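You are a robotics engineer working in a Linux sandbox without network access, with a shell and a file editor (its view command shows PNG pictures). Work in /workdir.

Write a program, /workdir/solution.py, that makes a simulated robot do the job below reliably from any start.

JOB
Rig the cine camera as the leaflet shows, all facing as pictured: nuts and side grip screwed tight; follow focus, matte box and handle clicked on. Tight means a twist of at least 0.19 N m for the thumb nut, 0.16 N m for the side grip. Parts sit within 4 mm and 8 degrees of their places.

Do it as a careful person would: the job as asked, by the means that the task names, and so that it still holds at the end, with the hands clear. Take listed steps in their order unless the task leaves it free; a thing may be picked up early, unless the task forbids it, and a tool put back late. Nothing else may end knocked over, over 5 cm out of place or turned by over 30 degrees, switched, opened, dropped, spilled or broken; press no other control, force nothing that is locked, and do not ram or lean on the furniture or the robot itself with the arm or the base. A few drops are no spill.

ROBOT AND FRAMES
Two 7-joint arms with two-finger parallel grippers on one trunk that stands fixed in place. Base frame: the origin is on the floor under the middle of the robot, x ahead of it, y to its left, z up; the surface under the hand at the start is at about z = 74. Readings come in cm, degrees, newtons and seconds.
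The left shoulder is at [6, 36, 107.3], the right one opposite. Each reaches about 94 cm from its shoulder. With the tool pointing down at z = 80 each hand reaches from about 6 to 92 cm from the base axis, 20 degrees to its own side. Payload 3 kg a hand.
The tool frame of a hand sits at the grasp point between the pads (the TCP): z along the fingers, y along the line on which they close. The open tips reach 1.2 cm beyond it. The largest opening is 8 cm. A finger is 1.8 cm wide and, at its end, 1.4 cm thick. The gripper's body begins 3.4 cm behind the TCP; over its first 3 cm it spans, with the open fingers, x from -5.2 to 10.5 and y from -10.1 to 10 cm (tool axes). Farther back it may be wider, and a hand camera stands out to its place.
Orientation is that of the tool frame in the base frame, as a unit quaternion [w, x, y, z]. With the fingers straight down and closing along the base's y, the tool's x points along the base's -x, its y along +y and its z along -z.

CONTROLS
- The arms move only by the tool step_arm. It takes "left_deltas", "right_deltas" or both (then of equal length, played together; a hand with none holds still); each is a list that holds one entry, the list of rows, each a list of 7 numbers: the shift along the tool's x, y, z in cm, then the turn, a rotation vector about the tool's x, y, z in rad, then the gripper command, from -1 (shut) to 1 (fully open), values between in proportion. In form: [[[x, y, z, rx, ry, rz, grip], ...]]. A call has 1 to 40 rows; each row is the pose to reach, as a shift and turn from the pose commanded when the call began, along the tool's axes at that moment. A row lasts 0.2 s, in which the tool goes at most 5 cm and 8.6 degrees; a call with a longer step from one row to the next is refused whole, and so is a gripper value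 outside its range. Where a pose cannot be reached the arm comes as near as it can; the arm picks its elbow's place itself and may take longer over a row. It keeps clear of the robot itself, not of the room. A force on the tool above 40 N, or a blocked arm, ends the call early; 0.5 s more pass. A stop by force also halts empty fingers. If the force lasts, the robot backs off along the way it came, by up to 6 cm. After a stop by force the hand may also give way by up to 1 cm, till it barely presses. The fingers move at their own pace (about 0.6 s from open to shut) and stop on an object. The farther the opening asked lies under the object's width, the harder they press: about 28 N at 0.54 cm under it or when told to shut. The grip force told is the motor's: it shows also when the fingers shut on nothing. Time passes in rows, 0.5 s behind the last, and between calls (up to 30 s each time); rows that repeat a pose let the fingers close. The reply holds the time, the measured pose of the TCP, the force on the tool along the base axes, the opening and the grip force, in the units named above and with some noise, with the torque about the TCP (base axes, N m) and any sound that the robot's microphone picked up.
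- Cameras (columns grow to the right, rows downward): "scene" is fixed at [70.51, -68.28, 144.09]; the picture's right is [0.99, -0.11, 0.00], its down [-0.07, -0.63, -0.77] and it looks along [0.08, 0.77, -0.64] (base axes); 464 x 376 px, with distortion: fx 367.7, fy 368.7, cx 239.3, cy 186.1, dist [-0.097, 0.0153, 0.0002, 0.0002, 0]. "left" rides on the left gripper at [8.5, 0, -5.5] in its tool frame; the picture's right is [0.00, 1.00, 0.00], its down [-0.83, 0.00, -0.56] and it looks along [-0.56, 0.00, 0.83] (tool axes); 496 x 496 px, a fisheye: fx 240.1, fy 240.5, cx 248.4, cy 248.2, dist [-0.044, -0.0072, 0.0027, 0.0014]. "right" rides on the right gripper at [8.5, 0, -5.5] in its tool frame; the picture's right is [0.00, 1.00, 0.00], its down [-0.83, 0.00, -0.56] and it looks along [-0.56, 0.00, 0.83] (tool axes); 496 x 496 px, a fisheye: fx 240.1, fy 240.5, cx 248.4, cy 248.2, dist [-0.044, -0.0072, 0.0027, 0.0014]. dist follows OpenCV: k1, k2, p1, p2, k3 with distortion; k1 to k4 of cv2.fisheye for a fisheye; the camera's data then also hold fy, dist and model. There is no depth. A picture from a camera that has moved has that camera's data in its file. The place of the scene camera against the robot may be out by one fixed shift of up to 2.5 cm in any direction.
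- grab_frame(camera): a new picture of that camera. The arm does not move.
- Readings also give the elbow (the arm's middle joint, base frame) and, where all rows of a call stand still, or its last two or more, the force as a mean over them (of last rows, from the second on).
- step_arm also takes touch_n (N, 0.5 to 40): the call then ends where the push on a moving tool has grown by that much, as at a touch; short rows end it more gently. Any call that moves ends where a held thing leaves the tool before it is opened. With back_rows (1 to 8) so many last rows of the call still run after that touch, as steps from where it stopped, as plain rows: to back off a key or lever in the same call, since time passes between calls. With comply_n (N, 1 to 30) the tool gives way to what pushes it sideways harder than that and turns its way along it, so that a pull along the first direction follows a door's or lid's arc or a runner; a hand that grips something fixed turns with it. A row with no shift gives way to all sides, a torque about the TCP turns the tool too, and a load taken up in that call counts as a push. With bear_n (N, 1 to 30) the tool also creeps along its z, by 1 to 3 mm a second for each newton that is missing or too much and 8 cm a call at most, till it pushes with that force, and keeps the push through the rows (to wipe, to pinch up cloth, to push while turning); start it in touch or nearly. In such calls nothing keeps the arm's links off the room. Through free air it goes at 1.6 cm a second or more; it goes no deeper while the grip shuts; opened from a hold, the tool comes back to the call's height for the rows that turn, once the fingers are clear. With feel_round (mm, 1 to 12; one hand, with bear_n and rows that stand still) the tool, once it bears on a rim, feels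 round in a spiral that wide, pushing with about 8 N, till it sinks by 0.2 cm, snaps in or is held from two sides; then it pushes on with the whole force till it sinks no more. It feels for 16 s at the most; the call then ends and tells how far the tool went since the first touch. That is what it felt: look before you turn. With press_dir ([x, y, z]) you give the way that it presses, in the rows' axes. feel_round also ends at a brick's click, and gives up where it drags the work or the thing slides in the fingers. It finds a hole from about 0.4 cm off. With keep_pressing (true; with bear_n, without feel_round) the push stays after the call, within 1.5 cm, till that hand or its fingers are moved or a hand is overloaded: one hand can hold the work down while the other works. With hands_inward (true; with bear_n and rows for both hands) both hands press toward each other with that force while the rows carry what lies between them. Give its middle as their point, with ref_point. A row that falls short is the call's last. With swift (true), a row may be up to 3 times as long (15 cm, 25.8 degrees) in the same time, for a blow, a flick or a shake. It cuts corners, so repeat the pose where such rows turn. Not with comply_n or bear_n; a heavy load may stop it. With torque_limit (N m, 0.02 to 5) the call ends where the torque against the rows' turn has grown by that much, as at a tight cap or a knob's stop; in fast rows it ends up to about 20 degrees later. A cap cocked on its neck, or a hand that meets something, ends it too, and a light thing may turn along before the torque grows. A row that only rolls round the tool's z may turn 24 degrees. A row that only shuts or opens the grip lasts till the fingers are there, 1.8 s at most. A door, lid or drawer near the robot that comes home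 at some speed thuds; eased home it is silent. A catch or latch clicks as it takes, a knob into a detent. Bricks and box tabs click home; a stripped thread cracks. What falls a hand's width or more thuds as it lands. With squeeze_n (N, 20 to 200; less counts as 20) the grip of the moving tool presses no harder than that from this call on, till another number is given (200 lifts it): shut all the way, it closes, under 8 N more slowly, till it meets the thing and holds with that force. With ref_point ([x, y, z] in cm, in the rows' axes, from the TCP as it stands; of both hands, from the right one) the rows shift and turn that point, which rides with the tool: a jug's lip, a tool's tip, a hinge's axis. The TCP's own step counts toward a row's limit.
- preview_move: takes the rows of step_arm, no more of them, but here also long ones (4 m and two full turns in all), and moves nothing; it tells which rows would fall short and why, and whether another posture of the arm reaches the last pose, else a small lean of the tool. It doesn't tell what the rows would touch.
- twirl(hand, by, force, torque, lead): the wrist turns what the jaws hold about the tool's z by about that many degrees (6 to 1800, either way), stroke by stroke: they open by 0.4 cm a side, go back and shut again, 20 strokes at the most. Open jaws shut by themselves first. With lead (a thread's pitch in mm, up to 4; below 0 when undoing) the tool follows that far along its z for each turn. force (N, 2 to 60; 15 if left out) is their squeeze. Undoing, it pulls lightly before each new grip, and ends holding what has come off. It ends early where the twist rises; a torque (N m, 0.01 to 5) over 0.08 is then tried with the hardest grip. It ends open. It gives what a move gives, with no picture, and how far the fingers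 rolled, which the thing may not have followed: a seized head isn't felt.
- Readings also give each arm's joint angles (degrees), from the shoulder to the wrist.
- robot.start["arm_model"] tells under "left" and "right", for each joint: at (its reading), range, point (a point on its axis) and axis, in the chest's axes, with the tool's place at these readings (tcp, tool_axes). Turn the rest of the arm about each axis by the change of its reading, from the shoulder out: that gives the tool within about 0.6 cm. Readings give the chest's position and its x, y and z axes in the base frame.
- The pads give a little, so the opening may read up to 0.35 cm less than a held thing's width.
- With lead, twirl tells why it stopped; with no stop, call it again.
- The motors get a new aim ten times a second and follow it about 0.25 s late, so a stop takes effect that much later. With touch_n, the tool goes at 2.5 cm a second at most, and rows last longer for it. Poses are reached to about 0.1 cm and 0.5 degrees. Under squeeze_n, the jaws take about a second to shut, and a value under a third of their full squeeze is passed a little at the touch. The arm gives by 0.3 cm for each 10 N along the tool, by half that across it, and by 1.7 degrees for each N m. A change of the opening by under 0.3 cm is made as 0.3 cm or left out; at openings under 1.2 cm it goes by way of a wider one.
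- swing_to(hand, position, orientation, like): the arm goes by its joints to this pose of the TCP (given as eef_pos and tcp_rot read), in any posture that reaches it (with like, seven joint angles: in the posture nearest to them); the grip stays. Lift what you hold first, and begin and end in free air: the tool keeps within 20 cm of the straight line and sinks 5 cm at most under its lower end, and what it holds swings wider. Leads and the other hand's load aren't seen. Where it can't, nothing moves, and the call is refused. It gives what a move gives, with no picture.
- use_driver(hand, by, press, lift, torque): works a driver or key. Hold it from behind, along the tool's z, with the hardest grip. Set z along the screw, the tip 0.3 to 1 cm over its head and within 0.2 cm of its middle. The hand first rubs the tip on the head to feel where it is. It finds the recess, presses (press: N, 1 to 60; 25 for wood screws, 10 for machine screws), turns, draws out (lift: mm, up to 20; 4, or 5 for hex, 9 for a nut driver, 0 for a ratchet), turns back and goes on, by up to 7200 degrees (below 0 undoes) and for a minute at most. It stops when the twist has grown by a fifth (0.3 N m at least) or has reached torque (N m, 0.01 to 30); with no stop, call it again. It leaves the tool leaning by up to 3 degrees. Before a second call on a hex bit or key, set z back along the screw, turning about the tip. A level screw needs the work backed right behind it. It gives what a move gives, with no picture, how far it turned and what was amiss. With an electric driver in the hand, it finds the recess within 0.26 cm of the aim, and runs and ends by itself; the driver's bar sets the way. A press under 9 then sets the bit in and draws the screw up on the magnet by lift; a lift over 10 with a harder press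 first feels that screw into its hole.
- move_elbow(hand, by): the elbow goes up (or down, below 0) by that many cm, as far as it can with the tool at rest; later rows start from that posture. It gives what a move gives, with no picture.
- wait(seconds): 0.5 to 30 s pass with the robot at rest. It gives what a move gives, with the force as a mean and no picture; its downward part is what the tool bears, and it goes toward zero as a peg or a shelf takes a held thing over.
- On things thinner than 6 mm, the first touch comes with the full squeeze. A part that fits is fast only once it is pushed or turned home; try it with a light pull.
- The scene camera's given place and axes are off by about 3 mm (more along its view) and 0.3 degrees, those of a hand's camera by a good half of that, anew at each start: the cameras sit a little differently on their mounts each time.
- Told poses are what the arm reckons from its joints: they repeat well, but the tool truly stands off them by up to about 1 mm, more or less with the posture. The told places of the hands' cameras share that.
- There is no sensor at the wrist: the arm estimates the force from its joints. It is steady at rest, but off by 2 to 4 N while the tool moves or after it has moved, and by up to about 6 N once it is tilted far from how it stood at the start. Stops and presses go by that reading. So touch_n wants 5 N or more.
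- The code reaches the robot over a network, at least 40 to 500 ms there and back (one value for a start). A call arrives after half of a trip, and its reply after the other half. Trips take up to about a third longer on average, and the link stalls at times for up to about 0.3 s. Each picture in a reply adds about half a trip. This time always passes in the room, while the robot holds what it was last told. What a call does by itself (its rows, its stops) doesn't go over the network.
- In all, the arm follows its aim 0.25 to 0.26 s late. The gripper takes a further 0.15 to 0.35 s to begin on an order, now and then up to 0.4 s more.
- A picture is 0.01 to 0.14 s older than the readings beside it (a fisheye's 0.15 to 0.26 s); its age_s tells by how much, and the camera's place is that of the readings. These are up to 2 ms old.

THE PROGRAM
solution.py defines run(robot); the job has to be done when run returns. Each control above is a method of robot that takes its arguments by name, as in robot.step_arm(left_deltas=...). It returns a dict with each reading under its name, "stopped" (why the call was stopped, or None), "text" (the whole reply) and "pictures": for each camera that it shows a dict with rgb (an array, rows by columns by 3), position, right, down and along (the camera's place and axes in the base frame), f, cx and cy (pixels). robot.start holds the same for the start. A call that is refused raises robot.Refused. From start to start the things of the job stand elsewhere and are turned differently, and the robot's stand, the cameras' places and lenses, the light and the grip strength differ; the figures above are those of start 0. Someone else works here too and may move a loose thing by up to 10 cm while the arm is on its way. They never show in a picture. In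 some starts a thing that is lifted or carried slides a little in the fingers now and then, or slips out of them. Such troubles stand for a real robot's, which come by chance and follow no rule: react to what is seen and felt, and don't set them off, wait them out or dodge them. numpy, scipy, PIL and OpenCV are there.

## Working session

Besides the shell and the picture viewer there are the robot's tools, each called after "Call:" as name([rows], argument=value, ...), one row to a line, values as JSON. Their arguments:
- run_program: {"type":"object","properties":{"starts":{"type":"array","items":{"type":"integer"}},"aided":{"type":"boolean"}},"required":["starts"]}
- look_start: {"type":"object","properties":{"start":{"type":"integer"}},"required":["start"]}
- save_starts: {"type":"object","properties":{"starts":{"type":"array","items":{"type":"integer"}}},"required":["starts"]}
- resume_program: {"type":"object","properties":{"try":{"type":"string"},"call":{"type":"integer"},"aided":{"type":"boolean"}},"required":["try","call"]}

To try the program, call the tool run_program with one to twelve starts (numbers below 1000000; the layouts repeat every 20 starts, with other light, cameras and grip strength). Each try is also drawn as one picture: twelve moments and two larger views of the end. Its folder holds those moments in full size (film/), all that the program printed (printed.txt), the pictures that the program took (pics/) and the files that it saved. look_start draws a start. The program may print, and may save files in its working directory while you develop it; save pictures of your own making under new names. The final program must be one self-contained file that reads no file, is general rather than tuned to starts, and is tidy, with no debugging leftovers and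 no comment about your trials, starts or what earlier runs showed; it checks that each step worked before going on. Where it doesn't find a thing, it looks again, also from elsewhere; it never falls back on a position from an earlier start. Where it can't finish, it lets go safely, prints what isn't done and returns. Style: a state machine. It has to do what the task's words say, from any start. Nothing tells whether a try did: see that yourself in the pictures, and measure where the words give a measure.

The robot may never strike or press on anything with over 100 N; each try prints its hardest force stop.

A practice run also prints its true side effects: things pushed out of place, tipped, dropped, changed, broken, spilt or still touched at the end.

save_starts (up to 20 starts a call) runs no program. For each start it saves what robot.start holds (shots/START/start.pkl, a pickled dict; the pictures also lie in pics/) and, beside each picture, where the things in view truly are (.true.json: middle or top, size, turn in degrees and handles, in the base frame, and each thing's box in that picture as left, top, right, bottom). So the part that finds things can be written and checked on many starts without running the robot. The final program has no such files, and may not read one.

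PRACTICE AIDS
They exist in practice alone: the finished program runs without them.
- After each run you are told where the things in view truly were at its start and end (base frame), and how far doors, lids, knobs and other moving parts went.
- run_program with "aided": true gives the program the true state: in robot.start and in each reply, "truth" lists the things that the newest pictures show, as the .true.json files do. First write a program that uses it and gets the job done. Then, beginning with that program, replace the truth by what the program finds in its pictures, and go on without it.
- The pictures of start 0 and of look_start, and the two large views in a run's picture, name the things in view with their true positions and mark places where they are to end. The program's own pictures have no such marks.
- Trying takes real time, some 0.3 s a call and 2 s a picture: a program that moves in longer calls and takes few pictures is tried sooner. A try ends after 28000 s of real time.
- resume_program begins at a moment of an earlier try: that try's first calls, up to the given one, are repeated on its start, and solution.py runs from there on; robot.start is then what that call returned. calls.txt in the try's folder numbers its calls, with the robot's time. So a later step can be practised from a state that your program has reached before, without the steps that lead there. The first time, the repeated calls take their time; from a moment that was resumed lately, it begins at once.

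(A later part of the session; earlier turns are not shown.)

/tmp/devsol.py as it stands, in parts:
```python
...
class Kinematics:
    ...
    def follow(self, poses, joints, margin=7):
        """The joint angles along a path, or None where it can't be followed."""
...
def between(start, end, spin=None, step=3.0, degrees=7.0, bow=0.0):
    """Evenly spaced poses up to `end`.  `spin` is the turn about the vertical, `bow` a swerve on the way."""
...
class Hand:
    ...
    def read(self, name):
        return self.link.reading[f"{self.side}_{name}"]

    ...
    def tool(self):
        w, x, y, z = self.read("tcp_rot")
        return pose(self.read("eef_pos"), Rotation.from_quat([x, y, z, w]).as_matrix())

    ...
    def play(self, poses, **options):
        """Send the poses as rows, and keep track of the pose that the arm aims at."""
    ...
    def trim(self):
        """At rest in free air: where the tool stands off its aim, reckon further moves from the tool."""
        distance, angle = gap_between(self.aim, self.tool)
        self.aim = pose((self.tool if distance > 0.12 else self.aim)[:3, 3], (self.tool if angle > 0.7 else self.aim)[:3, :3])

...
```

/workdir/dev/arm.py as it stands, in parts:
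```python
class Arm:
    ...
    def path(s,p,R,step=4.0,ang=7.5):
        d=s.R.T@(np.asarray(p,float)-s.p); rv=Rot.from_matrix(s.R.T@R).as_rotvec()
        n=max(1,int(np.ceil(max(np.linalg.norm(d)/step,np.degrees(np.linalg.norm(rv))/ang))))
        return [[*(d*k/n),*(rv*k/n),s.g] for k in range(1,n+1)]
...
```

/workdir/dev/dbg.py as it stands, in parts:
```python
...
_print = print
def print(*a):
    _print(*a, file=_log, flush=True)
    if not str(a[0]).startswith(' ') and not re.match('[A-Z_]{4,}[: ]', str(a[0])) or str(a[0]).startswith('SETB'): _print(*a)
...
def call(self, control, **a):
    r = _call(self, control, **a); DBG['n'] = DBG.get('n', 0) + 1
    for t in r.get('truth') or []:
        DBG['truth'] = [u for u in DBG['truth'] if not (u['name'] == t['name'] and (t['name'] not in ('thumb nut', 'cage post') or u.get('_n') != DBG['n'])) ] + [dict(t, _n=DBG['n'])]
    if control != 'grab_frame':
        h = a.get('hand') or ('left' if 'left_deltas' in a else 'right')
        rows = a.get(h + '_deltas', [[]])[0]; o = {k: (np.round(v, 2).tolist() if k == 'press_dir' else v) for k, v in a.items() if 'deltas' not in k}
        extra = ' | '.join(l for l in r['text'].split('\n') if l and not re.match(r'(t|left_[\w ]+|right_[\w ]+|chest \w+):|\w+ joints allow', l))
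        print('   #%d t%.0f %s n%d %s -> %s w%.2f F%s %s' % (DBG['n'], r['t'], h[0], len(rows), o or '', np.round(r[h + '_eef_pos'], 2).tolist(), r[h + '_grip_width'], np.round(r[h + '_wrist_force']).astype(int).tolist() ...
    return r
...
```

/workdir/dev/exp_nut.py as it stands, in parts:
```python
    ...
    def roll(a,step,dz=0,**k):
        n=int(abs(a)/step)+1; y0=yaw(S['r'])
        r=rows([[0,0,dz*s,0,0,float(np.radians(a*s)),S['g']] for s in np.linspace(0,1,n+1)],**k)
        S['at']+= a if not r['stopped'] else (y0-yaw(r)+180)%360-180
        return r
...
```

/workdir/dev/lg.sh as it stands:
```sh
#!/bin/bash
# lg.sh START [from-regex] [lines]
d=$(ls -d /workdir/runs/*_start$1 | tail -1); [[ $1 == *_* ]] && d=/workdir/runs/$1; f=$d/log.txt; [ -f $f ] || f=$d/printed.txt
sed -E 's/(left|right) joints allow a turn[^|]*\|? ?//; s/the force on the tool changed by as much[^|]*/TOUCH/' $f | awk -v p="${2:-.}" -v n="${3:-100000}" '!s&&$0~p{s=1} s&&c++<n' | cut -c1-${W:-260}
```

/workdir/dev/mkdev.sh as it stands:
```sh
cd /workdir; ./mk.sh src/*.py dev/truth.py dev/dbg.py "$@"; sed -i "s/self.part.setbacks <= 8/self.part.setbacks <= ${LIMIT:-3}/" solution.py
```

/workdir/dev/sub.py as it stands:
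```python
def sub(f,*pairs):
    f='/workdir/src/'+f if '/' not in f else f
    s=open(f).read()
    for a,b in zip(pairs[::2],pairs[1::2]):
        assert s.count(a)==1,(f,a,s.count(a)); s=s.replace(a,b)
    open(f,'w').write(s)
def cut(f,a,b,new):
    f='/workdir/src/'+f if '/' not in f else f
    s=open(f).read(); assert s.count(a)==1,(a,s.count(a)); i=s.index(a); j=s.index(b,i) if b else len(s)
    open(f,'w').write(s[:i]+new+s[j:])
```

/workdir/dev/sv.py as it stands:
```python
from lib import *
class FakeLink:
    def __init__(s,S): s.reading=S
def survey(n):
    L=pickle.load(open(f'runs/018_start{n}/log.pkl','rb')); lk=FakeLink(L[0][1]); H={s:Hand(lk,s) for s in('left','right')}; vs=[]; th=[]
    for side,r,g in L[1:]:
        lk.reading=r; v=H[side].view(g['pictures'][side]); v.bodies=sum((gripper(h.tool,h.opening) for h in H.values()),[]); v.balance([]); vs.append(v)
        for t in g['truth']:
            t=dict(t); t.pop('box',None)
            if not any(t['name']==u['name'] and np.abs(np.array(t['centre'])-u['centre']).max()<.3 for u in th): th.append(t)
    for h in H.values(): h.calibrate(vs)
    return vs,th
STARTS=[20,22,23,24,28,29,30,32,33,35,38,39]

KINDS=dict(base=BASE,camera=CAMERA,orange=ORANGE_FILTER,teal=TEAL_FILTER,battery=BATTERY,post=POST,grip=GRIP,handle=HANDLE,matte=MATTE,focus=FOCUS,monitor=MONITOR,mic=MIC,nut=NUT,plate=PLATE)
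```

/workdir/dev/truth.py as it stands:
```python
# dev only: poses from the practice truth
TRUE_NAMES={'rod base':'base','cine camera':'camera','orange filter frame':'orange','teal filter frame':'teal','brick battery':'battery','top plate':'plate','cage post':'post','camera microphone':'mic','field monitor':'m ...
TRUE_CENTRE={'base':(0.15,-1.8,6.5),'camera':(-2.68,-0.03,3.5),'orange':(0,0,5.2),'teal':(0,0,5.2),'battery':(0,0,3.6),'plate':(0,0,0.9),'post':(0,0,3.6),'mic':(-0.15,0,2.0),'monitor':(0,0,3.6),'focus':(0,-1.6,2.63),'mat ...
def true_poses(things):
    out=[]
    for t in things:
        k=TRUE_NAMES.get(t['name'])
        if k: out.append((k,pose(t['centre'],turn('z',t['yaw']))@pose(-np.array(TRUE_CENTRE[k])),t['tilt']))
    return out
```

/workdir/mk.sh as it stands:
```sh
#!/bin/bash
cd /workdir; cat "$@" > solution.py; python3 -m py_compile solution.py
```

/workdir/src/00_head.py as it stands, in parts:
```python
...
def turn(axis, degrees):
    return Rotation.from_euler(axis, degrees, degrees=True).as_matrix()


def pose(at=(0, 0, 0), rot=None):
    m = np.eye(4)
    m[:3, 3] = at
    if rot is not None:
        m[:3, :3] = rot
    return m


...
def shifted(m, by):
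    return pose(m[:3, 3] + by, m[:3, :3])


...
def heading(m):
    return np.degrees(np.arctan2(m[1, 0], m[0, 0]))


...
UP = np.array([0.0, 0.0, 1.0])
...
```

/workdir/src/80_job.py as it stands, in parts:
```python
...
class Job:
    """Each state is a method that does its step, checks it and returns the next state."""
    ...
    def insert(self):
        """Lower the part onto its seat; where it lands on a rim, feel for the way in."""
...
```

```bash
cd /workdir; cat src/40_find.py; cat dev/mock.py; cat dev/t11.py
```

```text
# ---------------------------------------------------------------- finding things on the table

class Grid:
    """Square cells over a level rectangle."""

    def __init__(self, low, high, size):
        self.low, self.size = np.array(low, float), size
        self.cells = np.stack(np.meshgrid(*(np.arange(a, b, size) for a, b in zip(low, high)), indexing="ij"), -1)
        self.shape = self.cells.shape[:2]

    def points(self, z):
        return np.dstack([self.cells, np.full(self.shape, z)])

    def index(self, points):
        at = np.round((points[..., :2] - self.low) / self.size).astype(int)
        return tuple(np.moveaxis(np.clip(at, 0, np.array(self.shape) - 1), -1, 0))

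    def footprint(self, bodies, margin=0.0):
        covered = np.zeros(self.shape, np.uint8)
        for shape, place in bodies:
            for solid in shape.solids:
                at = np.round((apply(place, solid.corners)[:, 1::-1] - self.low[::-1]) / self.size).astype(np.int32)
                cv2.fillConvexPoly(covered, cv2.convexHull(at), 1)
        return distance_transform_edt(covered == 0) * self.size <= margin if bodies else covered > 0


def disc(radius):
    return cv2.getStructuringElement(cv2.MORPH_ELLIPSE, (2 * radius + 1,) * 2)


def opened(mask, radius):
    return cv2.morphologyEx(mask.astype(np.uint8), cv2.MORPH_OPEN, disc(radius)) > 0


def closed(mask, radius):
    return ~opened(~mask, radius)


def largest(mask):
    _, labels, stats, _ = cv2.connectedComponentsWithStats(mask.astype(np.uint8))
    areas = stats[:, cv2.CC_STAT_AREA]
    return mask & (areas[labels] >= areas[1:].max(initial=0))


class Ground:
    """A map of the table: its two trays of parts, where it is bare, and how high the leaflet may stand."""

    def __init__(self, views, bodies):
        self.grid = grid = Grid((20, -80), (115, 80), 0.7)
        light, red, blue, rough = self.mosaic(views, bodies)
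        covered = grid.footprint(bodies, 2.5)
        self.rims = [(TRAY_RIM, place) for place in self.find_trays(views, bodies, rough, covered | (np.abs(light + 0.35) < 0.22))]
        floors = [(TRAY_FLOOR, place) for _, place in self.rims]
        self.in_tray, near_tray = grid.footprint(floors), grid.footprint(floors, 0.8)
        pale = (np.abs(light) < 0.35) & (np.abs(red) < 0.15) & (np.abs(blue) < 0.15)
        plain = (pale & (rough < 0.02)) | covered
        joined = largest(opened(plain | grid.footprint(floors, 3), 3))
        bare = closed(opened(joined & plain & ~near_tray, 3), 2) & ~near_tray
        self.top = binary_fill_holes(closed(opened(pale, 2) | self.in_tray, 14))
        paper = (cv2.blur(rough, (5, 5)) > 0.015) & (cv2.blur(light, (7, 7)) > -0.25) & (red < 0.1)
        paper = closed(largest(opened(paper & ~bare & ~near_tray, 4)), 12)
        self.tall = np.clip(1.7 * (distance_transform_edt(paper) * grid.size - 1), 0, 27)
        self.inland = (distance_transform_edt(self.top) * grid.size > 2.5) & (self.tall < 5)
        self.room = distance_transform_edt(bare & ~paper) * grid.size

    def mosaic(self, views, bodies):
        """Each cell's tones and roughness, over the views that show it."""
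        cells = self.grid.points(TABLE + 0.4)
        total, weight = np.zeros(self.grid.shape + (4,)), np.zeros(self.grid.shape + (1,))
        for view in views:
            rays, pixels = unit(cells - view.place[:3, 3]), view.project(cells)
            hidden = cast(view.bodies + bodies, view.place[:3, 3], rays.reshape(-1, 3))[1].reshape(self.grid.shape) >= 0
            worth = rays[..., 2] ** 4 * view.shows(pixels, 10) * (cv2.dilate(hidden.astype(np.uint8), disc(1)) == 0)
            tones = view.tones(cv2.GaussianBlur(view.rgb, (0, 0), 1.3))
            rough = cv2.blur(np.hypot(*np.gradient(tones[..., 0])), (3, 3))
            total += worth[..., None] * view.sample(np.dstack([tones, rough]), pixels)
            weight += worth[..., None]
        return np.moveaxis(np.where(weight > 0, total / (weight + 1e-9), (-1, 0, 0, 0)), -1, 0)

    def find_trays(self, views, bodies, rough, grey):
        """The places of the two trays: a rough line round a grey floor."""
        stencil = Grid((-21, -21), (21.1, 21.1), self.grid.size)
        yaws, votes = np.arange(-90, 90, 2), []
        for yaw in yaws:
            out = (np.abs(stencil.cells @ turn("z", yaw)[:2, :2]) - TRAY_FLOOR.high[:2] + 0.2).max(-1)
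            line = cv2.filter2D(np.minimum(rough, 0.05), -1, np.exp(-(out / 0.6) ** 2) - 0.25 * np.exp(-(out / 2.0) ** 2))
            votes.append(line * cv2.filter2D(1.0 * grey, -1, (out < 0) / (out < 0).sum(), borderType=cv2.BORDER_CONSTANT) ** 2)
        votes = np.array(votes)
        for _ in range(2):
            k, i, j = np.unravel_index(votes.argmax(), votes.shape)
            guess = pose((*self.grid.cells[i, j], TABLE), turn("z", yaws[k]))
            votes[:, np.linalg.norm(self.grid.cells - guess[:2, 3], axis=-1) < 35] = 0
            yield Fit(TRAY_RIM, guess, views, np.array([0.3, 0.3, 0.01, 0.01, 0.01, 1]), bodies).place

    def headroom(self, bodies):
        """How far the bodies stay above the leaflet."""
        points = np.vstack([apply(place, shape.wire) for shape, place in bodies])
        tall = self.tall[self.grid.index(points)]
        return np.min((points[:, 2] - TABLE - tall)[tall > 0], initial=np.inf)

    def level(self, point):
        """The height of what lies under a point: the table, or a tray's floor."""
        return TABLE + 0.4 * self.in_tray[self.grid.index(point)]

    def margin(self, points):
        """How far the points lie inside the bare part of the table."""
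        return self.room[self.grid.index(points)].min(-1)


def nearest_views(views, point):
    return sorted((view for view in views if view.sees(point)), key=lambda view: np.linalg.norm(view.place[:3, 3] - point))[:4]


def pattern(kind, place):
    """What a part at that place shows from above, as points with their paint or their edge's bearing."""
    key, shape = place.tobytes(), kind.shape
    if key not in kind.patterns:
        random = np.random.default_rng(0)
        inner = apply(place, np.vstack([random.dirichlet(np.full(len(s.corners), 0.2), 6 + int(12 * s.radius)) @ s.corners
                                        for s in shape.solids]))
        eyes = [turn("z", bearing) @ (16, 0, 35) for bearing in range(0, 360, 45)]
        seen = np.array([cast([(shape, place)], eye, unit(inner - eye))[4] for eye in eyes])
        steady = {paint: random.permutation(inner[(seen == paint).sum(0) >= 7]) for paint in range(WOOD + 1)}
        spots = {paint: points[:int(2 * np.sqrt(len(points)))] for paint, points in steady.items() if len(points) > 3}
        above = View({"position": (0, 0, 200), "right": (1, 0, 0), "down": (0, -1, 0), "along": (0, 0, -1),
                      "f": 2400, "cx": 0, "cy": 0, "dist": np.zeros(4), "rgb": 0})
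        outline = Outline(above, shape, place, [], 50)
        bearings = np.degrees(np.arctan2(-outline.normals[:, 1], outline.normals[:, 0]))
        kind.patterns[key] = spots, np.c_[apply(place, outline.points), bearings]
    return kind.patterns[key]


class Search:
    """Looks for parts that rest on the table, by letting paints and edges vote."""
    CELL, PAD, TRIES = 0.5, 32, 10

    def __init__(self, views, ground, bodies, low=(30, -68), high=(98, 68)):
        self.views, self.grid, self.layers, self.pictures = views, Grid(low, high, self.CELL), {}, []
        self.on_table = ground.inland[ground.grid.index(self.grid.cells)]
        for view in views:
            soft = cv2.GaussianBlur(view.rgb, (0, 0), 1.2)[::2, ::2]
            pixels = 2.0 * np.indices(soft.shape[:2])[::-1].transpose(1, 2, 0)
            rays = view.rays(pixels[::2, ::2])
            depth = cast(view.bodies + bodies, view.place[:3, 3], rays.reshape(-1, 3))[0].reshape(rays.shape[:2])
            depth = cv2.resize(cv2.erode(np.minimum(depth, 200), np.ones((3, 3))), soft.shape[1::-1])
            tones = view.tones(soft)
            likeness = [np.float32(1 / (1 + (mismatch(tones, paint, 0.7) / 5) ** 2)) for paint in range(WOOD + 1)]
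            light = view.tones(cv2.blur(view.rgb, (3, 3)))[..., 0]
            specks = cv2.erode(light, disc(5) - np.pad(disc(4), 1)) - light
            likeness[HOLE] = np.float32(np.clip(cv2.dilate(specks, disc(4))[::2, ::2] / 0.5, 0, 1))
            self.pictures.append((np.float32(depth * view.shows(pixels, 4)), np.sqrt(soft / view.white + 0.03), likeness))

    def layer(self, level):
        """For one height: each paint's likeness, then the edges at four bearings, over all views."""
        if level not in self.layers:
            cells = self.grid.points(TABLE + 0.2 + level * self.CELL)
            total, weight = np.zeros((WOOD + 5,) + self.grid.shape, np.float32), 1e-7
            for view, (depth, root, likeness) in zip(self.views, self.pictures):
                pixels, sight = view.project(cells) / 2, cells - view.place[:3, 3]
                far = np.linalg.norm(sight, axis=-1)
                worth = (view.sample(depth, pixels) > far - 2) * (20 * sight[..., 2] / far ** 2) ** 2
                flat = view.sample(root, pixels)
                dx, dy = cv2.Sobel(flat, -1, 0, 1) / 4, cv2.Sobel(flat, -1, 1, 0) / 4
                slopes = [np.linalg.norm(d, axis=-1) for d in (dx, (dx + dy) * 0.71, dy, (dy - dx) * 0.71)]
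                edges = [np.clip((slopes[k] - 0.5 * slopes[k - 2] - 0.02) / 0.16, 0, 1) for k in range(4)]
                total += worth * np.array([view.sample(image, pixels) for image in likeness] + edges)
                weight = weight + worth
            self.layers[level] = np.pad(np.float32(total / weight), [(0, 0)] + [(self.PAD, self.PAD)] * 2)
        return self.layers[level]

    def steps(self, points):
        return np.round(points / self.CELL).astype(int) + (self.PAD, self.PAD, 0)

    def levels(self, points):
        """For each cell, the level on which a body with these points comes to rest."""
        return np.zeros(self.grid.shape, int)

    def tally(self, points, channels, levels):
        """For each cell, the mean of what the points meet when they are laid round it."""
        total = np.zeros(self.grid.shape, np.float32)
        for (i, j, level), channel in zip(self.steps(points), channels):
            total += self.layer(level)[channel, i:i + total.shape[0], j:j + total.shape[1]]
        return total / len(points)

    def guesses(self, kind, rest, weights):
        """The best-voted poses of a part that lies in the given way, each with its vote."""
        spots, edges = pattern(kind, rest)
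        wire = apply(rest, kind.shape.wire[::1 + len(kind.shape.wire) // 60])
        round_part = not kind.fold and abs(rest[2, 2]) > 0.98
        yaws = [0] if round_part else np.arange(0, 360, np.clip(45 / np.abs(edges[:, :2]).max(), 4, 12))
        best = np.zeros((3,) + self.grid.shape)
        for yaw in yaws:
            spin = turn("z", yaw).T
            levels, bearings = self.levels(wire @ spin), np.round((edges[:, 3] + yaw) / 45).astype(int) % 4
            votes = weights * self.tally(edges[:, :3] @ spin, WOOD + 1 + bearings, levels)
            for paint, points in spots.items():
                votes *= (0.05 + self.tally(points @ spin, [paint] * len(points), levels)) ** (1.5 / len(spots))
            better = votes > best[0]
            best[0, better], best[1, better], best[2, better] = votes[better], yaw, levels[better]
        for _ in range(6):
            cell = np.unravel_index(best[0].argmax(), self.grid.shape)
            at, (vote, yaw, level) = self.grid.cells[cell], best[:, cell[0], cell[1]]
            yield vote, pose((*at, TABLE + 0.2 + level * self.CELL), turn("z", yaw)) @ rest
            best[0, np.linalg.norm(self.grid.cells - at, axis=-1) < 0.4 * kind.shape.radius + 0.5] = 0

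    def weights(self, others):
        return np.where(self.on_table & ~self.grid.footprint(others), 1, 0.3)

    def fits(self, kind, rests, others):
        """Fits from the best guesses for a part that lies in one of these ways."""
        weights = self.weights(others)
        guesses = sorted((guess for rest in rests for guess in self.guesses(kind, rest, weights)), key=lambda guess: -guess[0])
        fits = [fit for vote, guess in guesses[:self.TRIES] if vote > 0.5 * guesses[0][0] for fit in self.tried(kind, guess, others)]
        for fit in fits:
            apart = clearance([(kind.shape, fit.place)], others, 0) > -0.3
            fit.merit *= 1 if apart and self.on_table[self.grid.index(apply(fit.place, kind.shape.centre))] else 0.4
        return fits

    def tried(self, kind, guess, others):
        """Fits from a guess and from its half turns."""
        shape = kind.shape
        views = nearest_views(self.views, apply(guess, shape.centre))
        if len(views) < 2:
            return []
        rock = 7 if kind.perch or tilt(guess) > 5 or guess[2, 3] > TABLE + 1 else 2
        spread = np.array([0.4, 0.4, 0.3, rock, rock, 5])
        fit = Fit(shape, guess, views, spread, others)
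        turned = [Fit(shape, place, views, spread, others) for place in kind.lookalikes(fit.place) if fit.score > 0.25]
        return [each.judge(views, others) for each in [fit] + turned]


class Rummage(Search):
    """Looks round one spot for a part that has fallen, and may lie anyhow on whatever is there."""
    TRIES = 30

    def __init__(self, views, ground, bodies, spot):
        super().__init__(views, ground, bodies, spot[:2] - 16, spot[:2] + 16)
        self.volume = np.array([self.layer(level) for level in range(72)])
        eye = np.r_[spot[:2], 1e4]
        rays = unit(self.grid.points(TABLE) - eye)
        depth = cast(bodies + ground.rims, eye, rays.reshape(-1, 3))[0].reshape(self.grid.shape)
        self.relief = np.pad(np.maximum(eye[2] + depth * rays[..., 2] - TABLE - 0.2, 0), self.PAD)
        self.cells = np.tensordot((self.relief.shape[1], 1), np.indices(self.grid.shape), 1)

    def levels(self, points):
        i, j, _ = self.steps(points).T
        under = self.relief.take(self.cells + (i * self.relief.shape[1] + j)[:, None, None]) - points[:, 2, None, None]
        return np.clip(np.round(under.max(0) / self.CELL), 0, 42).astype(int)

    def tally(self, points, channels, levels):
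        i, j, level = self.steps(points).T
        offsets = np.ravel_multi_index((level, channels, i, j), self.volume.shape)
        return self.volume.take(self.cells + levels * self.volume[0].size + offsets[:, None, None]).mean(0)

    def weights(self, others):
        return np.where(self.on_table, 1, 0.3)
from sv import *
import os
class Mock:
    class Refused(Exception): pass
    def __init__(s,start):
        s.start=start; s.r={k:v for k,v in start.items() if k!='pictures'}; lk=FakeLink(start); s.H={h:Hand(lk,h) for h in('left','right')}; s.aim={h:s.H[h].tool for h in s.H}; s.j={h:s.H[h].joints for h in s.H}; s.t=0
        s.r.update(stopped=None,text='heard: snap\nrose to the torque')
    def step_arm(s,left_deltas=None,right_deltas=None,**o):
        h='left' if left_deltas else 'right'; rows=(left_deltas or right_deltas)[0]; assert 1<=len(rows)<=40
        a=s.aim[h]; prev=a; s.t+=.8+.2*len(rows)
        for r in rows:
            T=a@pose(r[:3],Rotation.from_rotvec(r[3:6]).as_matrix()); d,g=gap_between(prev,T); assert d<=5 and g<=8.6 or d<1e-6 and g<24,(d,g); prev=T
            j=s.H[h].arm.solve(T,s.j[h]); assert j is not None and s.H[h].arm.slack(j)>0,('ik',np.round(T[:3,3]),j); s.j[h]=j
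        s.r['stopped']='torque' if 'torque_limit' in o else None; s.aim[h]=T; q=Rotation.from_matrix(T[:3,:3]).as_quat(); w=(r[6]+1)*4; m=s.job.move
        if m and m.hand.side==h and (w==0 or w==8 and m.pinch.inside): w=m.pinch.width
        s.r=dict(s.r); s.r.update({h+'_eef_pos':T[:3,3],h+'_tcp_rot':[q[3],*q[:3]],h+'_joint angles':np.degrees(s.j[h]),h+'_grip_width':w}); return s.r
    def twirl(s,**o): return s.r
def test(n,verbose):
    L=pickle.load(open(f'runs/018_start{n}/log.pkl','rb')); rb=Mock(L[0][1]); job=Job(rb); rb.job=job; sc=job.scene; cache=f'dev/stock{n}.pkl'
    if not os.path.exists(cache):
        vs,th=survey(n); sc.take_stock(vs); pickle.dump(([p.place for p in sc.parts],sc.ground.__dict__|{'grid':0,'rims':[T for _,T in sc.ground.rims]}),open(cache,'wb'))
    pl,g=pickle.load(open(cache,'rb')); sc.ground=Ground.__new__(Ground); sc.ground.__dict__.update(g); sc.ground.grid=Grid((20,-80),(115,80),.7); sc.ground.rims=[(TRAY_RIM,T) for T in g['rims']]
    for p,T in zip(sc.parts,pl): p.place=T
    if 'HOOK' in globals(): HOOK(job)
    sc.look=lambda h:None; sc.refit_rig=sc.refit_loose=sc.refit_held=lambda *a:True; sc.take_stock=sc.check_rig=lambda v:None
    class F: merit=1
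    def fit(part,guess,*a): f=F(); f.place=guess; return f
    sc.fit=fit; plan=job.plan; out=[]
    def plan2():
        t0=time.time(); r=plan(); m=job.move; p=job.part
        if m:
            B=sc.base.place; s='%s %s p%d %s lean %.0f/%.0f op %.1f/%.1f goal %s %.0f cam %.0f (%.1fs)'%(p.name,m.hand.side[0],(p.kind.pinches+[m.pinch]).index(m.pinch),'mount' if m.mounts else 'MOVE',lean(p.place@m.grip),lean(m.goal@m.grip),m.opening,m.parting,np.round(m.goal[:3,3]),heading(m.goal),heading(inverse(B)@m.goal@m.grip),time.time()-t0)
            if m.pinch not in p.kind.pinches: s+=' at %s %s w%.1f $%.0f'%(m.pinch.axis.argmax(),np.round(m.pinch.centre,1),m.pinch.width,m.pinch.price)
            if m.path: s+=' from %s %.0f n%d inside %s'%(np.round(p.place[:2,3]),heading(p.place),len(m.path),m.pinch.inside)
            if verbose or not m.mounts or m.pinch.price or lean(p.place@m.grip)>3 or abs(wrap(heading(inverse(B)@m.goal@m.grip)-p.bearing))>20: print('  ',s,flush=True)
        return r
    job.plan=plan2; t0=time.time(); print('start',n); job.run(); print('   sim %.0f cpu %.0f'%(rb.t,time.time()-t0))
if __name__=='__main__':
    for a in sys.argv[1:]: test(int(a),len(sys.argv)==2)
# take_stock on survey data: t11.py 22 23 020_start22 ...
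from sv import *
import rv
KEY={'teal filter':'teal filter frame','orange filter':'orange filter frame','battery':'brick battery','microphone':'camera microphone'}
def data(a):
    if '_' not in a: return survey(int(a))
    vs=[rv.load(a,k) for k in range(8)]; th=[]
    for v in vs:
        v.balance([])
        for t in v.truth:
            if not any(t['name']==u['name'] and np.abs(np.array(t['centre'])-u['centre']).max()<.3 for u in th): th.append(t)
    for side in('left','right'):
        h=Hand.__new__(Hand); h.mount=Hand.MOUNT; own=[conv(v) for v in vs if v.d['side']==side]
        for v in own: v.hand=h; v.opening=v.d['hands'][side=='right'][1]
        h.calibrate(own)
        for v in vs:
            if v.d['side']==side: v.place=v.tool@h.mount
    return vs,th
def conv(v):
    w=View.__new__(View); w.__dict__.update(v.__dict__); return w
tot=[]
for a in sys.argv[1:]*(__name__=="__main__"):
    vs,th=data(a); vs=[conv(v) for v in vs]; tr=true_poses(th); t0=time.time()
    sc=Scene.__new__(Scene); sc.parts=leaflet(); sc.base=sc.parts[0]; sc.ground=sc.hold=None
    sc.take_stock(vs); dt=time.time()-t0; line=[]
    for p in sc.parts:
        k=TRUE_NAMES[KEY.get(p.name,p.name)]
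        if p.place is None: line.append('!!%s None'%k); continue
        c=apply(p.place,TRUE_CENTRE[k]); K=p.kind
        e=min(((np.linalg.norm(apply(T,TRUE_CENTRE[k])-c),abs(wrap(heading(T)-heading(p.place))) if t<20 and K.fold==1 else 0,abs(t-tilt(p.place))) for n,T,t in tr if n==k),default=(9,9,9))
        bad=e[0]>.4 or e[1]>4 or e[2]>4
        f=sc.fit(p,p.place,nearest_views(vs,c),(.05,.05,.05,.5,.5,.5)); tot.append((f.score,f.agreement))
        if bad or f.merit<.5: line.append('%s%s %.0f*%.0f%s'%('!!' if bad else '',k[:3],100*f.score,100*f.agreement,' (%.1f %.0f %.0f)'%e if bad else ''))
    print(a,'%.0fs'%dt,', '.join(line),flush=True)
if tot: print(np.mean(tot,0))
```

```bash
cd /workdir; ls runs/026_start3 | grep -v view | head; head -5 runs/026_start3/calls.txt; W=230 bash dev/lg.sh 026_start3 | grep -v " view " | awk '/#27[0-9] /{s=1} s' | head -70
```

```text
calls.txt
film
film.png
log.txt
pics
printed.txt
solution.py
1 2.3 s step_arm
2 6.0 s step_arm
3 6.3 s grab_frame
4 9.2 s step_arm
5 9.5 s grab_frame
   #271 t635 r n1  -> [46.15, -47.0, 106.27] w2.95 F[1, 0, 1] G0 Tz-0.12 yaw-180 
   #272 t639 l n17  -> [46.14, 47.05, 106.08] w4.55 F[0, -1, -2] G0 Tz0.08 yaw180 
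   #273 t642 r n8  -> [58.05, -52.88, 88.22] w2.95 F[1, -2, 0] G0 Tz0.02 yaw177 
   #274 t644 r n9 {'touch_n': 12} -> [58.07, -52.87, 84.22] w2.95 F[1, -2, 2] G0 Tz-0.08 yaw177 
     fit top plate 0.07*0.59 moved [0.44, -0.36, 0.08] [-0.7, 0.4, 1.0] ERR [5.69, 5.66, 1.07] yaw -0.4 tilt 16.1/0.0
top plate: it is no longer where it was seen
RECOVER: top plate t644 cpu42
   #276 t647 r n5  -> [58.08, -54.03, 88.04] w2.95 F[0, -2, 0] G0 Tz-0.14 yaw177 
SURVEY: top plate t647 cpu42
   #277 t650 r n11  -> [46.01, -46.98, 105.93] w2.95 F[-1, -2, 0] G0 Tz0.01 yaw180 
   #278 t653 l n8  -> [49.96, 37.93, 102.98] w4.55 F[0, 0, -1] G0 Tz0.23 yaw180 
   #280 t656 l n9  -> [67.97, 37.91, 103.02] w4.55 F[1, 0, -1] G0 Tz0.04 yaw180 
   #282 t659 l n11  -> [67.88, 11.96, 102.95] w4.55 F[0, -1, -2] G0 Tz0.00 yaw180 
   #284 t663 l n9  -> [50.02, 12.02, 102.96] w4.55 F[1, -2, -2] G0 Tz0.09 yaw180 
   #286 t667 l n13  -> [46.08, 47.02, 106.05] w4.55 F[0, -2, -1] G0 Tz0.12 yaw180 
   #287 t669 r n8  -> [49.92, -37.98, 102.91] w2.95 F[1, -2, 0] G0 Tz-0.10 yaw180 
   #289 t672 r n10  -> [68.08, -37.98, 103.03] w2.95 F[1, 0, 2] G0 Tz-0.05 yaw180 
   #291 t676 r n11  -> [68.01, -12.03, 103.02] w2.95 F[0, -2, 1] G0 Tz-0.14 yaw180 
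   #293 t679 r n9  -> [50.07, -12.01, 103.02] w2.95 F[2, 0, -2] G0 Tz-0.04 yaw180 
   #295 t684 r n14  -> [56.67, -48.77, 98.99] w2.95 F[-3, 0, -1] G0 Tz-0.09 yaw110 
   #297 t689 r n21  -> [55.55, -55.58, 99.04] w2.95 F[0, 1, 2] G0 Tz-0.17 yaw-130 
   #299 t694 r n18  -> [61.53, -54.49, 98.98] w2.95 F[-1, -2, 2] G0 Tz0.04 yaw-30 
     stock top plate [52.9, -58.5, 73.8]/88/0, thumb nut [53.4, -37.2, 74.3]/0/0, thumb nut [53.4, -31.7, 74.4]/0/0, microphone [69.0, -38.7, 74.2]/-90/0, battery [59.0, 12.2, 74.4]/-90/0, top handle [74.4, -36.7, 74.4]/-89/0, fie
     fit follow focus 0.50*0.70 moved [-0.0, 0.05, 0.05] [0.5, -0.3, 0.2] ERR [-0.04, 0.06, 0.09] yaw 0.5 tilt 0.7/0.0
     fit side grip 0.73*0.89 moved [0.06, -0.02, 0.09] [-0.4, 0.2, 0.2] ERR [0.07, 0.06, 0.09] yaw 0.0 tilt 0.4/0.0
     fit cage post 0.55*0.79 moved [-0.07, 0.02, -0.0] [-0.4, -0.4, -0.0] ERR [-0.11, 0.11, -0.0] yaw 0.0 tilt 0.5/0.0
     fit cage post 0.50*0.90 moved [-0.01, 0.01, -0.01] [0.1, -0.4, -0.1] ERR [0.04, 0.02, -0.01] yaw 0.0 tilt 0.5/0.0
     fit cine camera 0.57*0.85 moved [-0.02, -0.02, -0.03] [0.2, -0.6, -0.3] ERR [-0.03, 0.08, -0.02] yaw -0.1 tilt 0.7/0.0
     fit matte box 0.54*0.77 moved [-0.06, -0.1, 0.02] [-0.6, 0.2, -0.3] ERR [0.02, 0.02, 0.02] yaw -0.1 tilt 0.5/0.0
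     fit teal filter 0.45*0.88 moved [-0.05, -0.14, 0.07] [-1.1, 0.5, -0.2] ERR [0.0, -0.03, 0.1] yaw 0.0 tilt 1.3/0.0
     fit orange filter 0.43*0.84 moved [-0.01, 0.0, 0.1] [-0.0, 0.4, 0.1] ERR [-0.01, 0.01, 0.13] yaw 0.0 tilt 0.4/0.0
PLAN top plate right p0 mount lean 15/15 op 8.0/8.0 goal [ 56.2 -10.3  85.2] -92 x [0.  0.  1.2] w7.0
APPROACH: top plate t694 cpu47
   #301 t702 r n1  -> [61.53, -54.49, 98.98] w7.99 F[0, -3, 3] G0 Tz0.03 yaw-30 
   #302 t706 r n14  -> [54.87, -58.63, 94.32] w7.99 F[-1, -2, -1] G0 Tz-0.03 yaw-2 
   #303 t708 r n25 {'touch_n': 12} -> [54.83, -58.49, 91.96] w7.99 F[2, 0, 3] G0 Tz0.09 yaw-2 right hand out of reach, approached as far as the arm can: row 6 (row 6: joint 1, 7 at its end (1 is at the shoulder); short by 0.6 cm a
top plate: the right hand was held up: it fell short
RECOVER: top plate t708 cpu48
SURVEY: top plate t708 cpu48
top plate: the right hand finds no way
RECOVER: top plate t708 cpu48
SURVEY: top plate t708 cpu48
top plate: the right hand finds no way
RECOVER: top plate t708 cpu48
SURVEY: top plate t708 cpu48
top plate: the right hand finds no way
FINISH: top plate t708 cpu49
LOWER: top plate t708 cpu49
   #304 t711 l n6  -> [46.1, 47.05, 106.03] w4.55 F[1, -1, -2] G0 Tz0.06 yaw180 
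the right hand finds no way
Not done: top plate, thumb nut, thumb nut, microphone, battery, top handle, field monitor
SETBACKS {'cage post': 1, 'top plate': 5} t 711 cpu 49 views 68ls: cannot access '/workdir/runs/*_start026_start3': No such file or directory
```

```bash
cd /workdir; ls runs | tail -30
```

```text
019_start21
019_start22
019_start24
019_start39
020_start21
020_start22
020_start24
020_start39
021_start25
021_start26
021_start27
021_start31
022_start27
022_start29
022_start32
022_start35
023_start20
023_start21
023_start29
023_start38
024_start21
025_start21
026_start10
026_start13
026_start16
026_start17
026_start18
026_start3
026_start4
026_start8
```

```bash
cd /workdir; python3 - <<'E'
import sys; sys.path.insert(0,'dev')
from sub import *
sub('/workdir/dev/dbg.py', "'G%.0f Tz%.2f yaw%.0f ' % (r[h + '_gripper_force'], r[h + '_ft_torque'][2], heading(pose(rot=Rotation.from_quat(np.roll(r[h + '_tcp_rot'], -1)).as_matrix())))",
 "'G%.0f Tz%.2f yaw%.0f J%s ' % (r[h + '_gripper_force'], r[h + '_ft_torque'][2], heading(pose(rot=Rotation.from_quat(np.roll(r[h + '_tcp_rot'], -1)).as_matrix())), ','.join('%.0f' % q for q in r[h + '_joint angles']))")
E
W=400 bash dev/lg.sh 026_start3 2>/dev/null | grep -E "^   #[0-9]+ t[0-9]+ r " | awk '{print $1,$4,$0}' | sed -E 's/^(#[0-9]+) (n[0-9]+).*-> \[([^]]*)\].*yaw(-?[0-9]+).*/\1 \2 \3 \4/' | tail -45; W=900 bash dev/lg.sh 026_start3 2>/dev/null | grep "#303"
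```

```text
#150 n5 63.56, -36.71, 83.04 180
#151 n18 52.44, -11.92, 96.95 180
#153 n8 52.14, -11.97, 93.88 179
#155 n2 52.15, -11.95, 93.69 179
#156 n29 52.23, -12.02, 84.29 179
#157 n1 52.23, -12.02, 84.28 179
#158 n7 52.17, -11.96, 91.3 179
#160 n1 52.18, -11.96, 91.29 179
#161 n24 63.4, -31.71, 87.7 -30
#163 n1 63.33, -31.56, 86.66 -30
#164 n15 63.31, -31.64, 80.65 -30
#165 n1 63.31, -31.64, 80.66 -30
#166 n5 63.31, -31.63, 83.01 -30
#167 n15 60.52, -12.07, 96.83 -1
#169 n7 60.56, -12.03, 93.99 -1
#171 n2 60.58, -12.04, 93.63 -1
#172 n29 60.47, -12.04, 88.78 -1
#173 n2 60.12, -12.47, 84.25 -1
#174 n1 60.13, -12.47, 84.25 -1
#175 n7 59.82, -12.53, 90.91 -0
#177 n6 59.87, -12.54, 94.9 -0
#178 n28 45.99, -47.02, 105.93 -180
#188 n8 49.99, -38.03, 102.83 -180
#190 n10 68.0, -37.9, 102.86 -180
#192 n11 67.87, -12.0, 102.93 -180
#194 n9 49.99, -12.1, 103.14 -180
#196 n14 59.24, -8.27, 98.87 110
#198 n21 58.01, -15.05, 99.05 -130
#200 n18 64.0, -13.95, 99.04 -30
#203 n24 46.19, -47.01, 106.33 -180
#271 n1 46.15, -47.0, 106.27 -180
#273 n8 58.05, -52.88, 88.22 177
#274 n9 58.07, -52.87, 84.22 177
#276 n5 58.08, -54.03, 88.04 177
#277 n11 46.01, -46.98, 105.93 180
#287 n8 49.92, -37.98, 102.91 180
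#289 n10 68.08, -37.98, 103.03 180
#291 n11 68.01, -12.03, 103.02 180
#293 n9 50.07, -12.01, 103.02 180
#295 n14 56.67, -48.77, 98.99 110
#297 n21 55.55, -55.58, 99.04 -130
#299 n18 61.53, -54.49, 98.98 -30
#301 n1 61.53, -54.49, 98.98 -30
#302 n14 54.87, -58.63, 94.32 -2
#303 n25 54.83, -58.49, 91.96 -2
   #303 t708 r n25 {'touch_n': 12} -> [54.83, -58.49, 91.96] w7.99 F[2, 0, 3] G0 Tz0.09 yaw-2 right hand out of reach, approached as far as the arm can: row 6 (row 6: joint 1, 7 at its end (1 is at the shoulder); short by 0.6 cm and 1.0 degrees)
```

```bash
cd /workdir; cat > dev/exp_arm.py <<'E'


def run(robot):
    job = Job(robot); h = job.scene.hands[1]
    print('home joints', np.round(np.degrees(h.home_joints)))
    def to(x, y, z, spin):
        end = pose((x, y, z), turn('z', spin) @ h.aim[:3, :3])
        ps = between(h.aim, end, spin, 4.5, 8) + [end]
        tr = h.arm.follow(ps, h.joints, -50)
        h.play(ps); h.trim()
        _print(x, y, z, 'yaw %.0f' % heading(h.tool), 'pred', tr and np.round(np.degrees(tr[-1])).astype(int).tolist(), 'real', np.round(np.degrees(h.joints)).astype(int).tolist(), 'elbow', h.read('elbow'))
    to(46, -47, 106, 0); to(50, -38, 103, 0); to(68, -38, 103, 0); to(68, -12, 103, 0); to(50, -12, 103, 0)
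    to(56.67, -48.77, 99, -70); to(55.55, -55.58, 99, 120); to(61.53, -54.49, 99, 50); to(61.53, -54.49, 99, 25); to(61.53, -54.49, 99, 25); to(54.87, -58.63, 94.3, 28); to(54.87, -58.63, 92, 0)
    h.play(between(h.aim, shifted(h.aim, 12 * UP), 0, 3)); _print(np.round(h.tool[:3, 3]), np.round(np.degrees(h.joints)))
    t = h.link.reading['t']
    x, y, z, w = Rotation.from_matrix(h.home[:3, :3]).as_quat()
    r = robot.swing_to(hand='right', position=h.home[:3, 3].tolist(), orientation=[w, x, y, z], like=np.degrees(h.home_joints).tolist())
    _print(r['t'] - t, r['text']); h.link.reading = r; h.aim = h.tool
    to(46, -47, 106, 0)
    for k in range(8): to(60, -20, 100, -30)
    for k in range(8): to(60, -20, 100, 30)
    to(46, -47, 106, 0)
E
bash dev/mkdev.sh dev/exp_arm.py
```

```text
(no output)
```

Call:
run_program(starts=[3], aided=true)

```text
start 3: the program ran to its end; ended at 65 s after 32 calls; force stops 0; side effects: none; picture: runs/027_start3/film.png
truly, at the start (base frame, cm): rod base middle [66.5, -15.8, 80.5], turned -165.0 degrees; cine camera middle [70.5, 16.3, 77.9], turned -90.0 degrees; orange filter frame middle [55.0, 24.5, 79.6], turned -90.0 degrees; teal filter frame middle [55.0, 29.0, 79.6], turned -90.0 degrees; brick battery middle [59.0, 12.2, 78.0], turned -90.0 degrees; top plate middle [58.0, -52.5, 76.0], turned 87.0 degrees; cage post middle [63.4, -31.7, 78.0], turned -90.0 degrees; cage post middle [63.4, -36.7, 78.0], turned -90.0 degrees; camera microphone middle [68.9, -38.3, 76.4], turned -90.0 degrees; field monitor middle [71.4, -47.7, 78.0], turned -90.0 degrees; follow focus middle [55.9, 18.0, 77.0], turned -90.0 degrees; matte box middle [68.5, 28.8, 79.7], turned -90.0 degrees; thumb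 nut middle [53.4, -31.7, 75.1], turned 90.0 degrees; thumb nut middle [53.4, -37.2, 75.1], turned 90.0 degrees; side grip middle [58.4, -34.2, 78.8], turned 90.0 degrees; top handle middle [74.4, -33.8, 77.4], turned -90.0 degrees
truly, at the end (base frame, cm): rod base middle [66.5, -15.8, 80.5], turned -165.0 degrees; cine camera middle [70.5, 16.3, 77.9], turned -90.0 degrees; orange filter frame middle [55.0, 24.5, 79.6], turned -90.0 degrees; teal filter frame middle [55.0, 29.0, 79.6], turned -90.0 degrees; brick battery middle [59.0, 12.2, 78.0], turned -90.0 degrees; top plate middle [58.0, -52.5, 76.0], turned 87.0 degrees; cage post middle [63.4, -31.7, 78.0], turned -90.0 degrees; cage post middle [63.4, -36.7, 78.0], turned -90.0 degrees; camera microphone middle [68.9, -38.3, 76.4], turned -90.0 degrees; field monitor middle [71.4, -47.7, 78.0], turned -90.0 degrees; follow focus middle [55.9, 18.0, 77.0], turned -90.0 degrees; matte box middle [68.5, 28.8, 79.7], turned -90.0 degrees; thumb nut middle [53.4, -31.7, 75.1], turned 90.0 degrees; thumb nut middle [53.4, -37.2, 75.1], turned 90.0 degrees; side grip middle [58.4, -34.2, 78.8], turned 90.0 degrees; top handle middle [74.4, -33.8, 77.4], turned -90.0 degrees
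left_elbow: [14.7, 29.21, 137.99]
right_eef_pos: [46.02, -46.98, 106.02]
right_tcp_rot: [0.001, 0.001, 1.0, -0.001]
right_wrist_force: [2.3, -1.7, 0.4]
right_ft_torque: [0.13, 0.08, -0.14]
right_grip_width: 7.99
right_gripper_force: 0.0
right_joint angles: [-12.8, -22.4, -2.3, 143.8, -1.2, 58.5, -14.3]
right_elbow: [1.59, -35.32, 139.7]
chest position: [0.0, -0.02, 107.3]
chest axes: [[1.0, 0.0, 0.0], [0.0, 1.0, 0.0], [0.0, 0.0, 1.0]]
46 -47 106 yaw -180 pred [-13, -22, -2, 144, -1, 58, -14] real [-13, -22, -2, 144, -1, 58, -14] elbow [1.61, -35.4, 139.7]
60 -20 100 yaw 150 pred [13, 7, 4, 121, -1, 52, 47] real [-1, 7, 18, 121, -3, 53, 48] elbow [17.9, -33.71, 137.58]
60 -20 100 yaw 120 pred [12, 7, 4, 121, -1, 52, 77] real [1, 7, 16, 121, -3, 53, 78] elbow [17.81, -33.51, 137.6]
60 -20 100 yaw 90 pred [13, 7, 4, 120, -1, 53, 107] real [3, 7, 14, 121, -2, 53, 108] elbow [17.79, -33.4, 137.59]
60 -20 100 yaw 60 pred [14, 7, 3, 120, 0, 53, 137] real [86, 22, -74, 120, 26, 57, 118] elbow [14.89, -22.52, 135.71]
60 -20 100 yaw 44 pred [32, 7, -16, 120, 3, 53, 165] real [92, 48, -88, 116, 52, 72, 119] elbow [13.49, -12.0, 128.19]
60 -20 100 yaw 44 pred None real [92, 48, -88, 116, 52, 72, 119] elbow [13.5, -12.09, 128.2]
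60 -20 100 yaw 44 pred None real [92, 48, -88, 116, 52, 72, 119] elbow [13.5, -12.09, 128.2]
60 -20 100 yaw 44 pred None real [92, 48, -88, 116, 52, 72, 119] elbow [13.5, -12.09, 128.2]
60 -20 100 yaw 74 pred [33, 7, -17, 120, 3, 53, 121] real [91, 42, -85, 117, 46, 68, 92] elbow [13.69, -14.22, 130.39]
60 -20 100 yaw 104 pred [31, 7, -15, 120, 2, 53, 91] real [90, 36, -83, 118, 41, 64, 65] elbow [14.0, -16.28, 132.1]
60 -20 100 yaw 134 pred [30, 7, -13, 120, 2, 53, 62] real [90, 31, -80, 119, 35, 60, 39] elbow [14.21, -18.7, 133.79]
60 -20 100 yaw 164 pred [28, 7, -12, 121, 1, 52, 32] real [87, 25, -76, 119, 29, 58, 13] elbow [14.7, -21.19, 135.09]
60 -20 100 yaw -166 pred [30, 7, -14, 121, 2, 52, 2] real [83, 19, -70, 120, 22, 55, -12] elbow [15.18, -24.09, 136.29]
60 -20 100 yaw -136 pred [28, 7, -12, 121, 2, 52, -28] real [78, 16, -64, 120, 17, 54, -39] elbow [15.72, -25.92, 136.79]
60 -20 100 yaw -106 pred [26, 7, -10, 121, 1, 52, -58] real [75, 14, -60, 121, 14, 53, -67] elbow [15.9, -26.9, 137.09]
60 -20 100 yaw -76 pred [25, 7, -9, 121, 2, 52, -88] real [69, 12, -54, 121, 12, 53, -96] elbow [16.19, -27.99, 137.29]
46 -47 106 yaw -77 pred [-9, -23, -6, 144, -2, 58, -117] real [44, -39, -53, 142, -33, 67, -92] elbow [-1.08, -51.9, 134.9]
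```

```bash
cd /workdir; head -32 runs/027_start3/printed.txt | cut -c1-300
```

```text
home joints [-12. -22.  -3. 144.  -1.  59. -14.]
46 -47 106 yaw -180 pred [-13, -22, -3, 144, -1, 58, -15] real [-9, -23, -6, 144, -3, 58, -14] elbow [1.3, -36.1, 139.6]
50 -38 103 yaw -180 pred [-5, -16, 2, 142, 1, 53, -3] real [-4, -16, 2, 142, 0, 53, -3] elbow [5.4, -35.7, 139.99]
68 -38 103 yaw -180 pred [-2, 14, 0, 106, 0, 60, -2] real [-4, 15, 2, 106, 0, 60, -2] elbow [21.9, -36.69, 135.81]
68 -12 103 yaw -180 pred [20, 22, 2, 94, -1, 63, 22] real [13, 22, 10, 94, -4, 64, 24] elbow [24.8, -30.31, 133.38]
50 -12 103 yaw 179 pred [26, -5, 2, 131, 0, 54, 28] real [15, -3, 12, 128, 1, 55, 28] elbow [11.82, -32.61, 139.3]
56.67 -48.77 99 yaw 110 pred [-11, 2, -4, 129, 1, 49, 57] real [-7, 2, -7, 128, 1, 49, 55] elbow [15.3, -38.11, 138.5]
55.55 -55.58 99 yaw -130 pred [-21, 3, 0, 127, 0, 50, -72] real [-14, 3, -8, 127, 1, 50, -72] elbow [15.5, -39.52, 138.39]
61.53 -54.49 99 yaw -80 pred [-19, 11, 1, 116, -1, 53, -118] real [-15, 12, -4, 116, 0, 53, -119] elbow [19.8, -40.22, 136.59]
61.53 -54.49 99 yaw -55 pred [-18, 11, 0, 116, -1, 52, -143] real [-17, 11, -2, 116, 0, 52, -143] elbow [19.69, -40.3, 136.61]
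61.53 -54.49 99 yaw -30 pred [-19, 11, 1, 116, -1, 52, -168] real [-19, 11, 1, 116, -1, 52, -168] elbow [19.51, -40.5, 136.71]
54.87 -58.63 94.3 yaw -2 pred [-24, 8, 0, 129, -1, 43, -202] real [-25, 8, 0, 129, 0, 42, -202] elbow [17.49, -41.3, 137.41]
54.87 -58.63 92 yaw -2 pred [-25, 11, 0, 130, -1, 39, -202] real [-25, 11, 0, 130, -1, 39, -202] elbow [18.68, -41.9, 136.8]
[ 55. -59. 104.] [ -25.   -0.    0.  124.   -0.   56. -202.]
5.399999999999999 t: 32.8
left_eef_pos: [48.53, 1.41, 99.33]
left_tcp_rot: [0.0, -0.001, 1.0, 0.0]
left_wrist_force: [0.1, -0.1, -1.0]
left_ft_torque: [0.06, -0.07, 0.1]
left_grip_width: 7.99
left_gripper_force: 0.1
left_joint angles: [34.7, 5.2, 4.5, 124.2, -0.5, 50.6, 39.6]
left_elbow: [14.7, 29.21, 137.99]
right_eef_pos: [46.02, -46.98, 106.02]
right_tcp_rot: [0.001, 0.001, 1.0, -0.001]
right_wrist_force: [2.3, -1.7, 0.4]
right_ft_torque: [0.13, 0.08, -0.14]
right_grip_width: 7.99
right_gripper_force: 0.0
right_joint angles: [-12.8, -22.4, -2.3, 143.8, -1.2, 58.5, -14.3]
right_elbow: [1.59, -35.32, 139.7]
chest position: [0.0, -0.02, 107.3]
```

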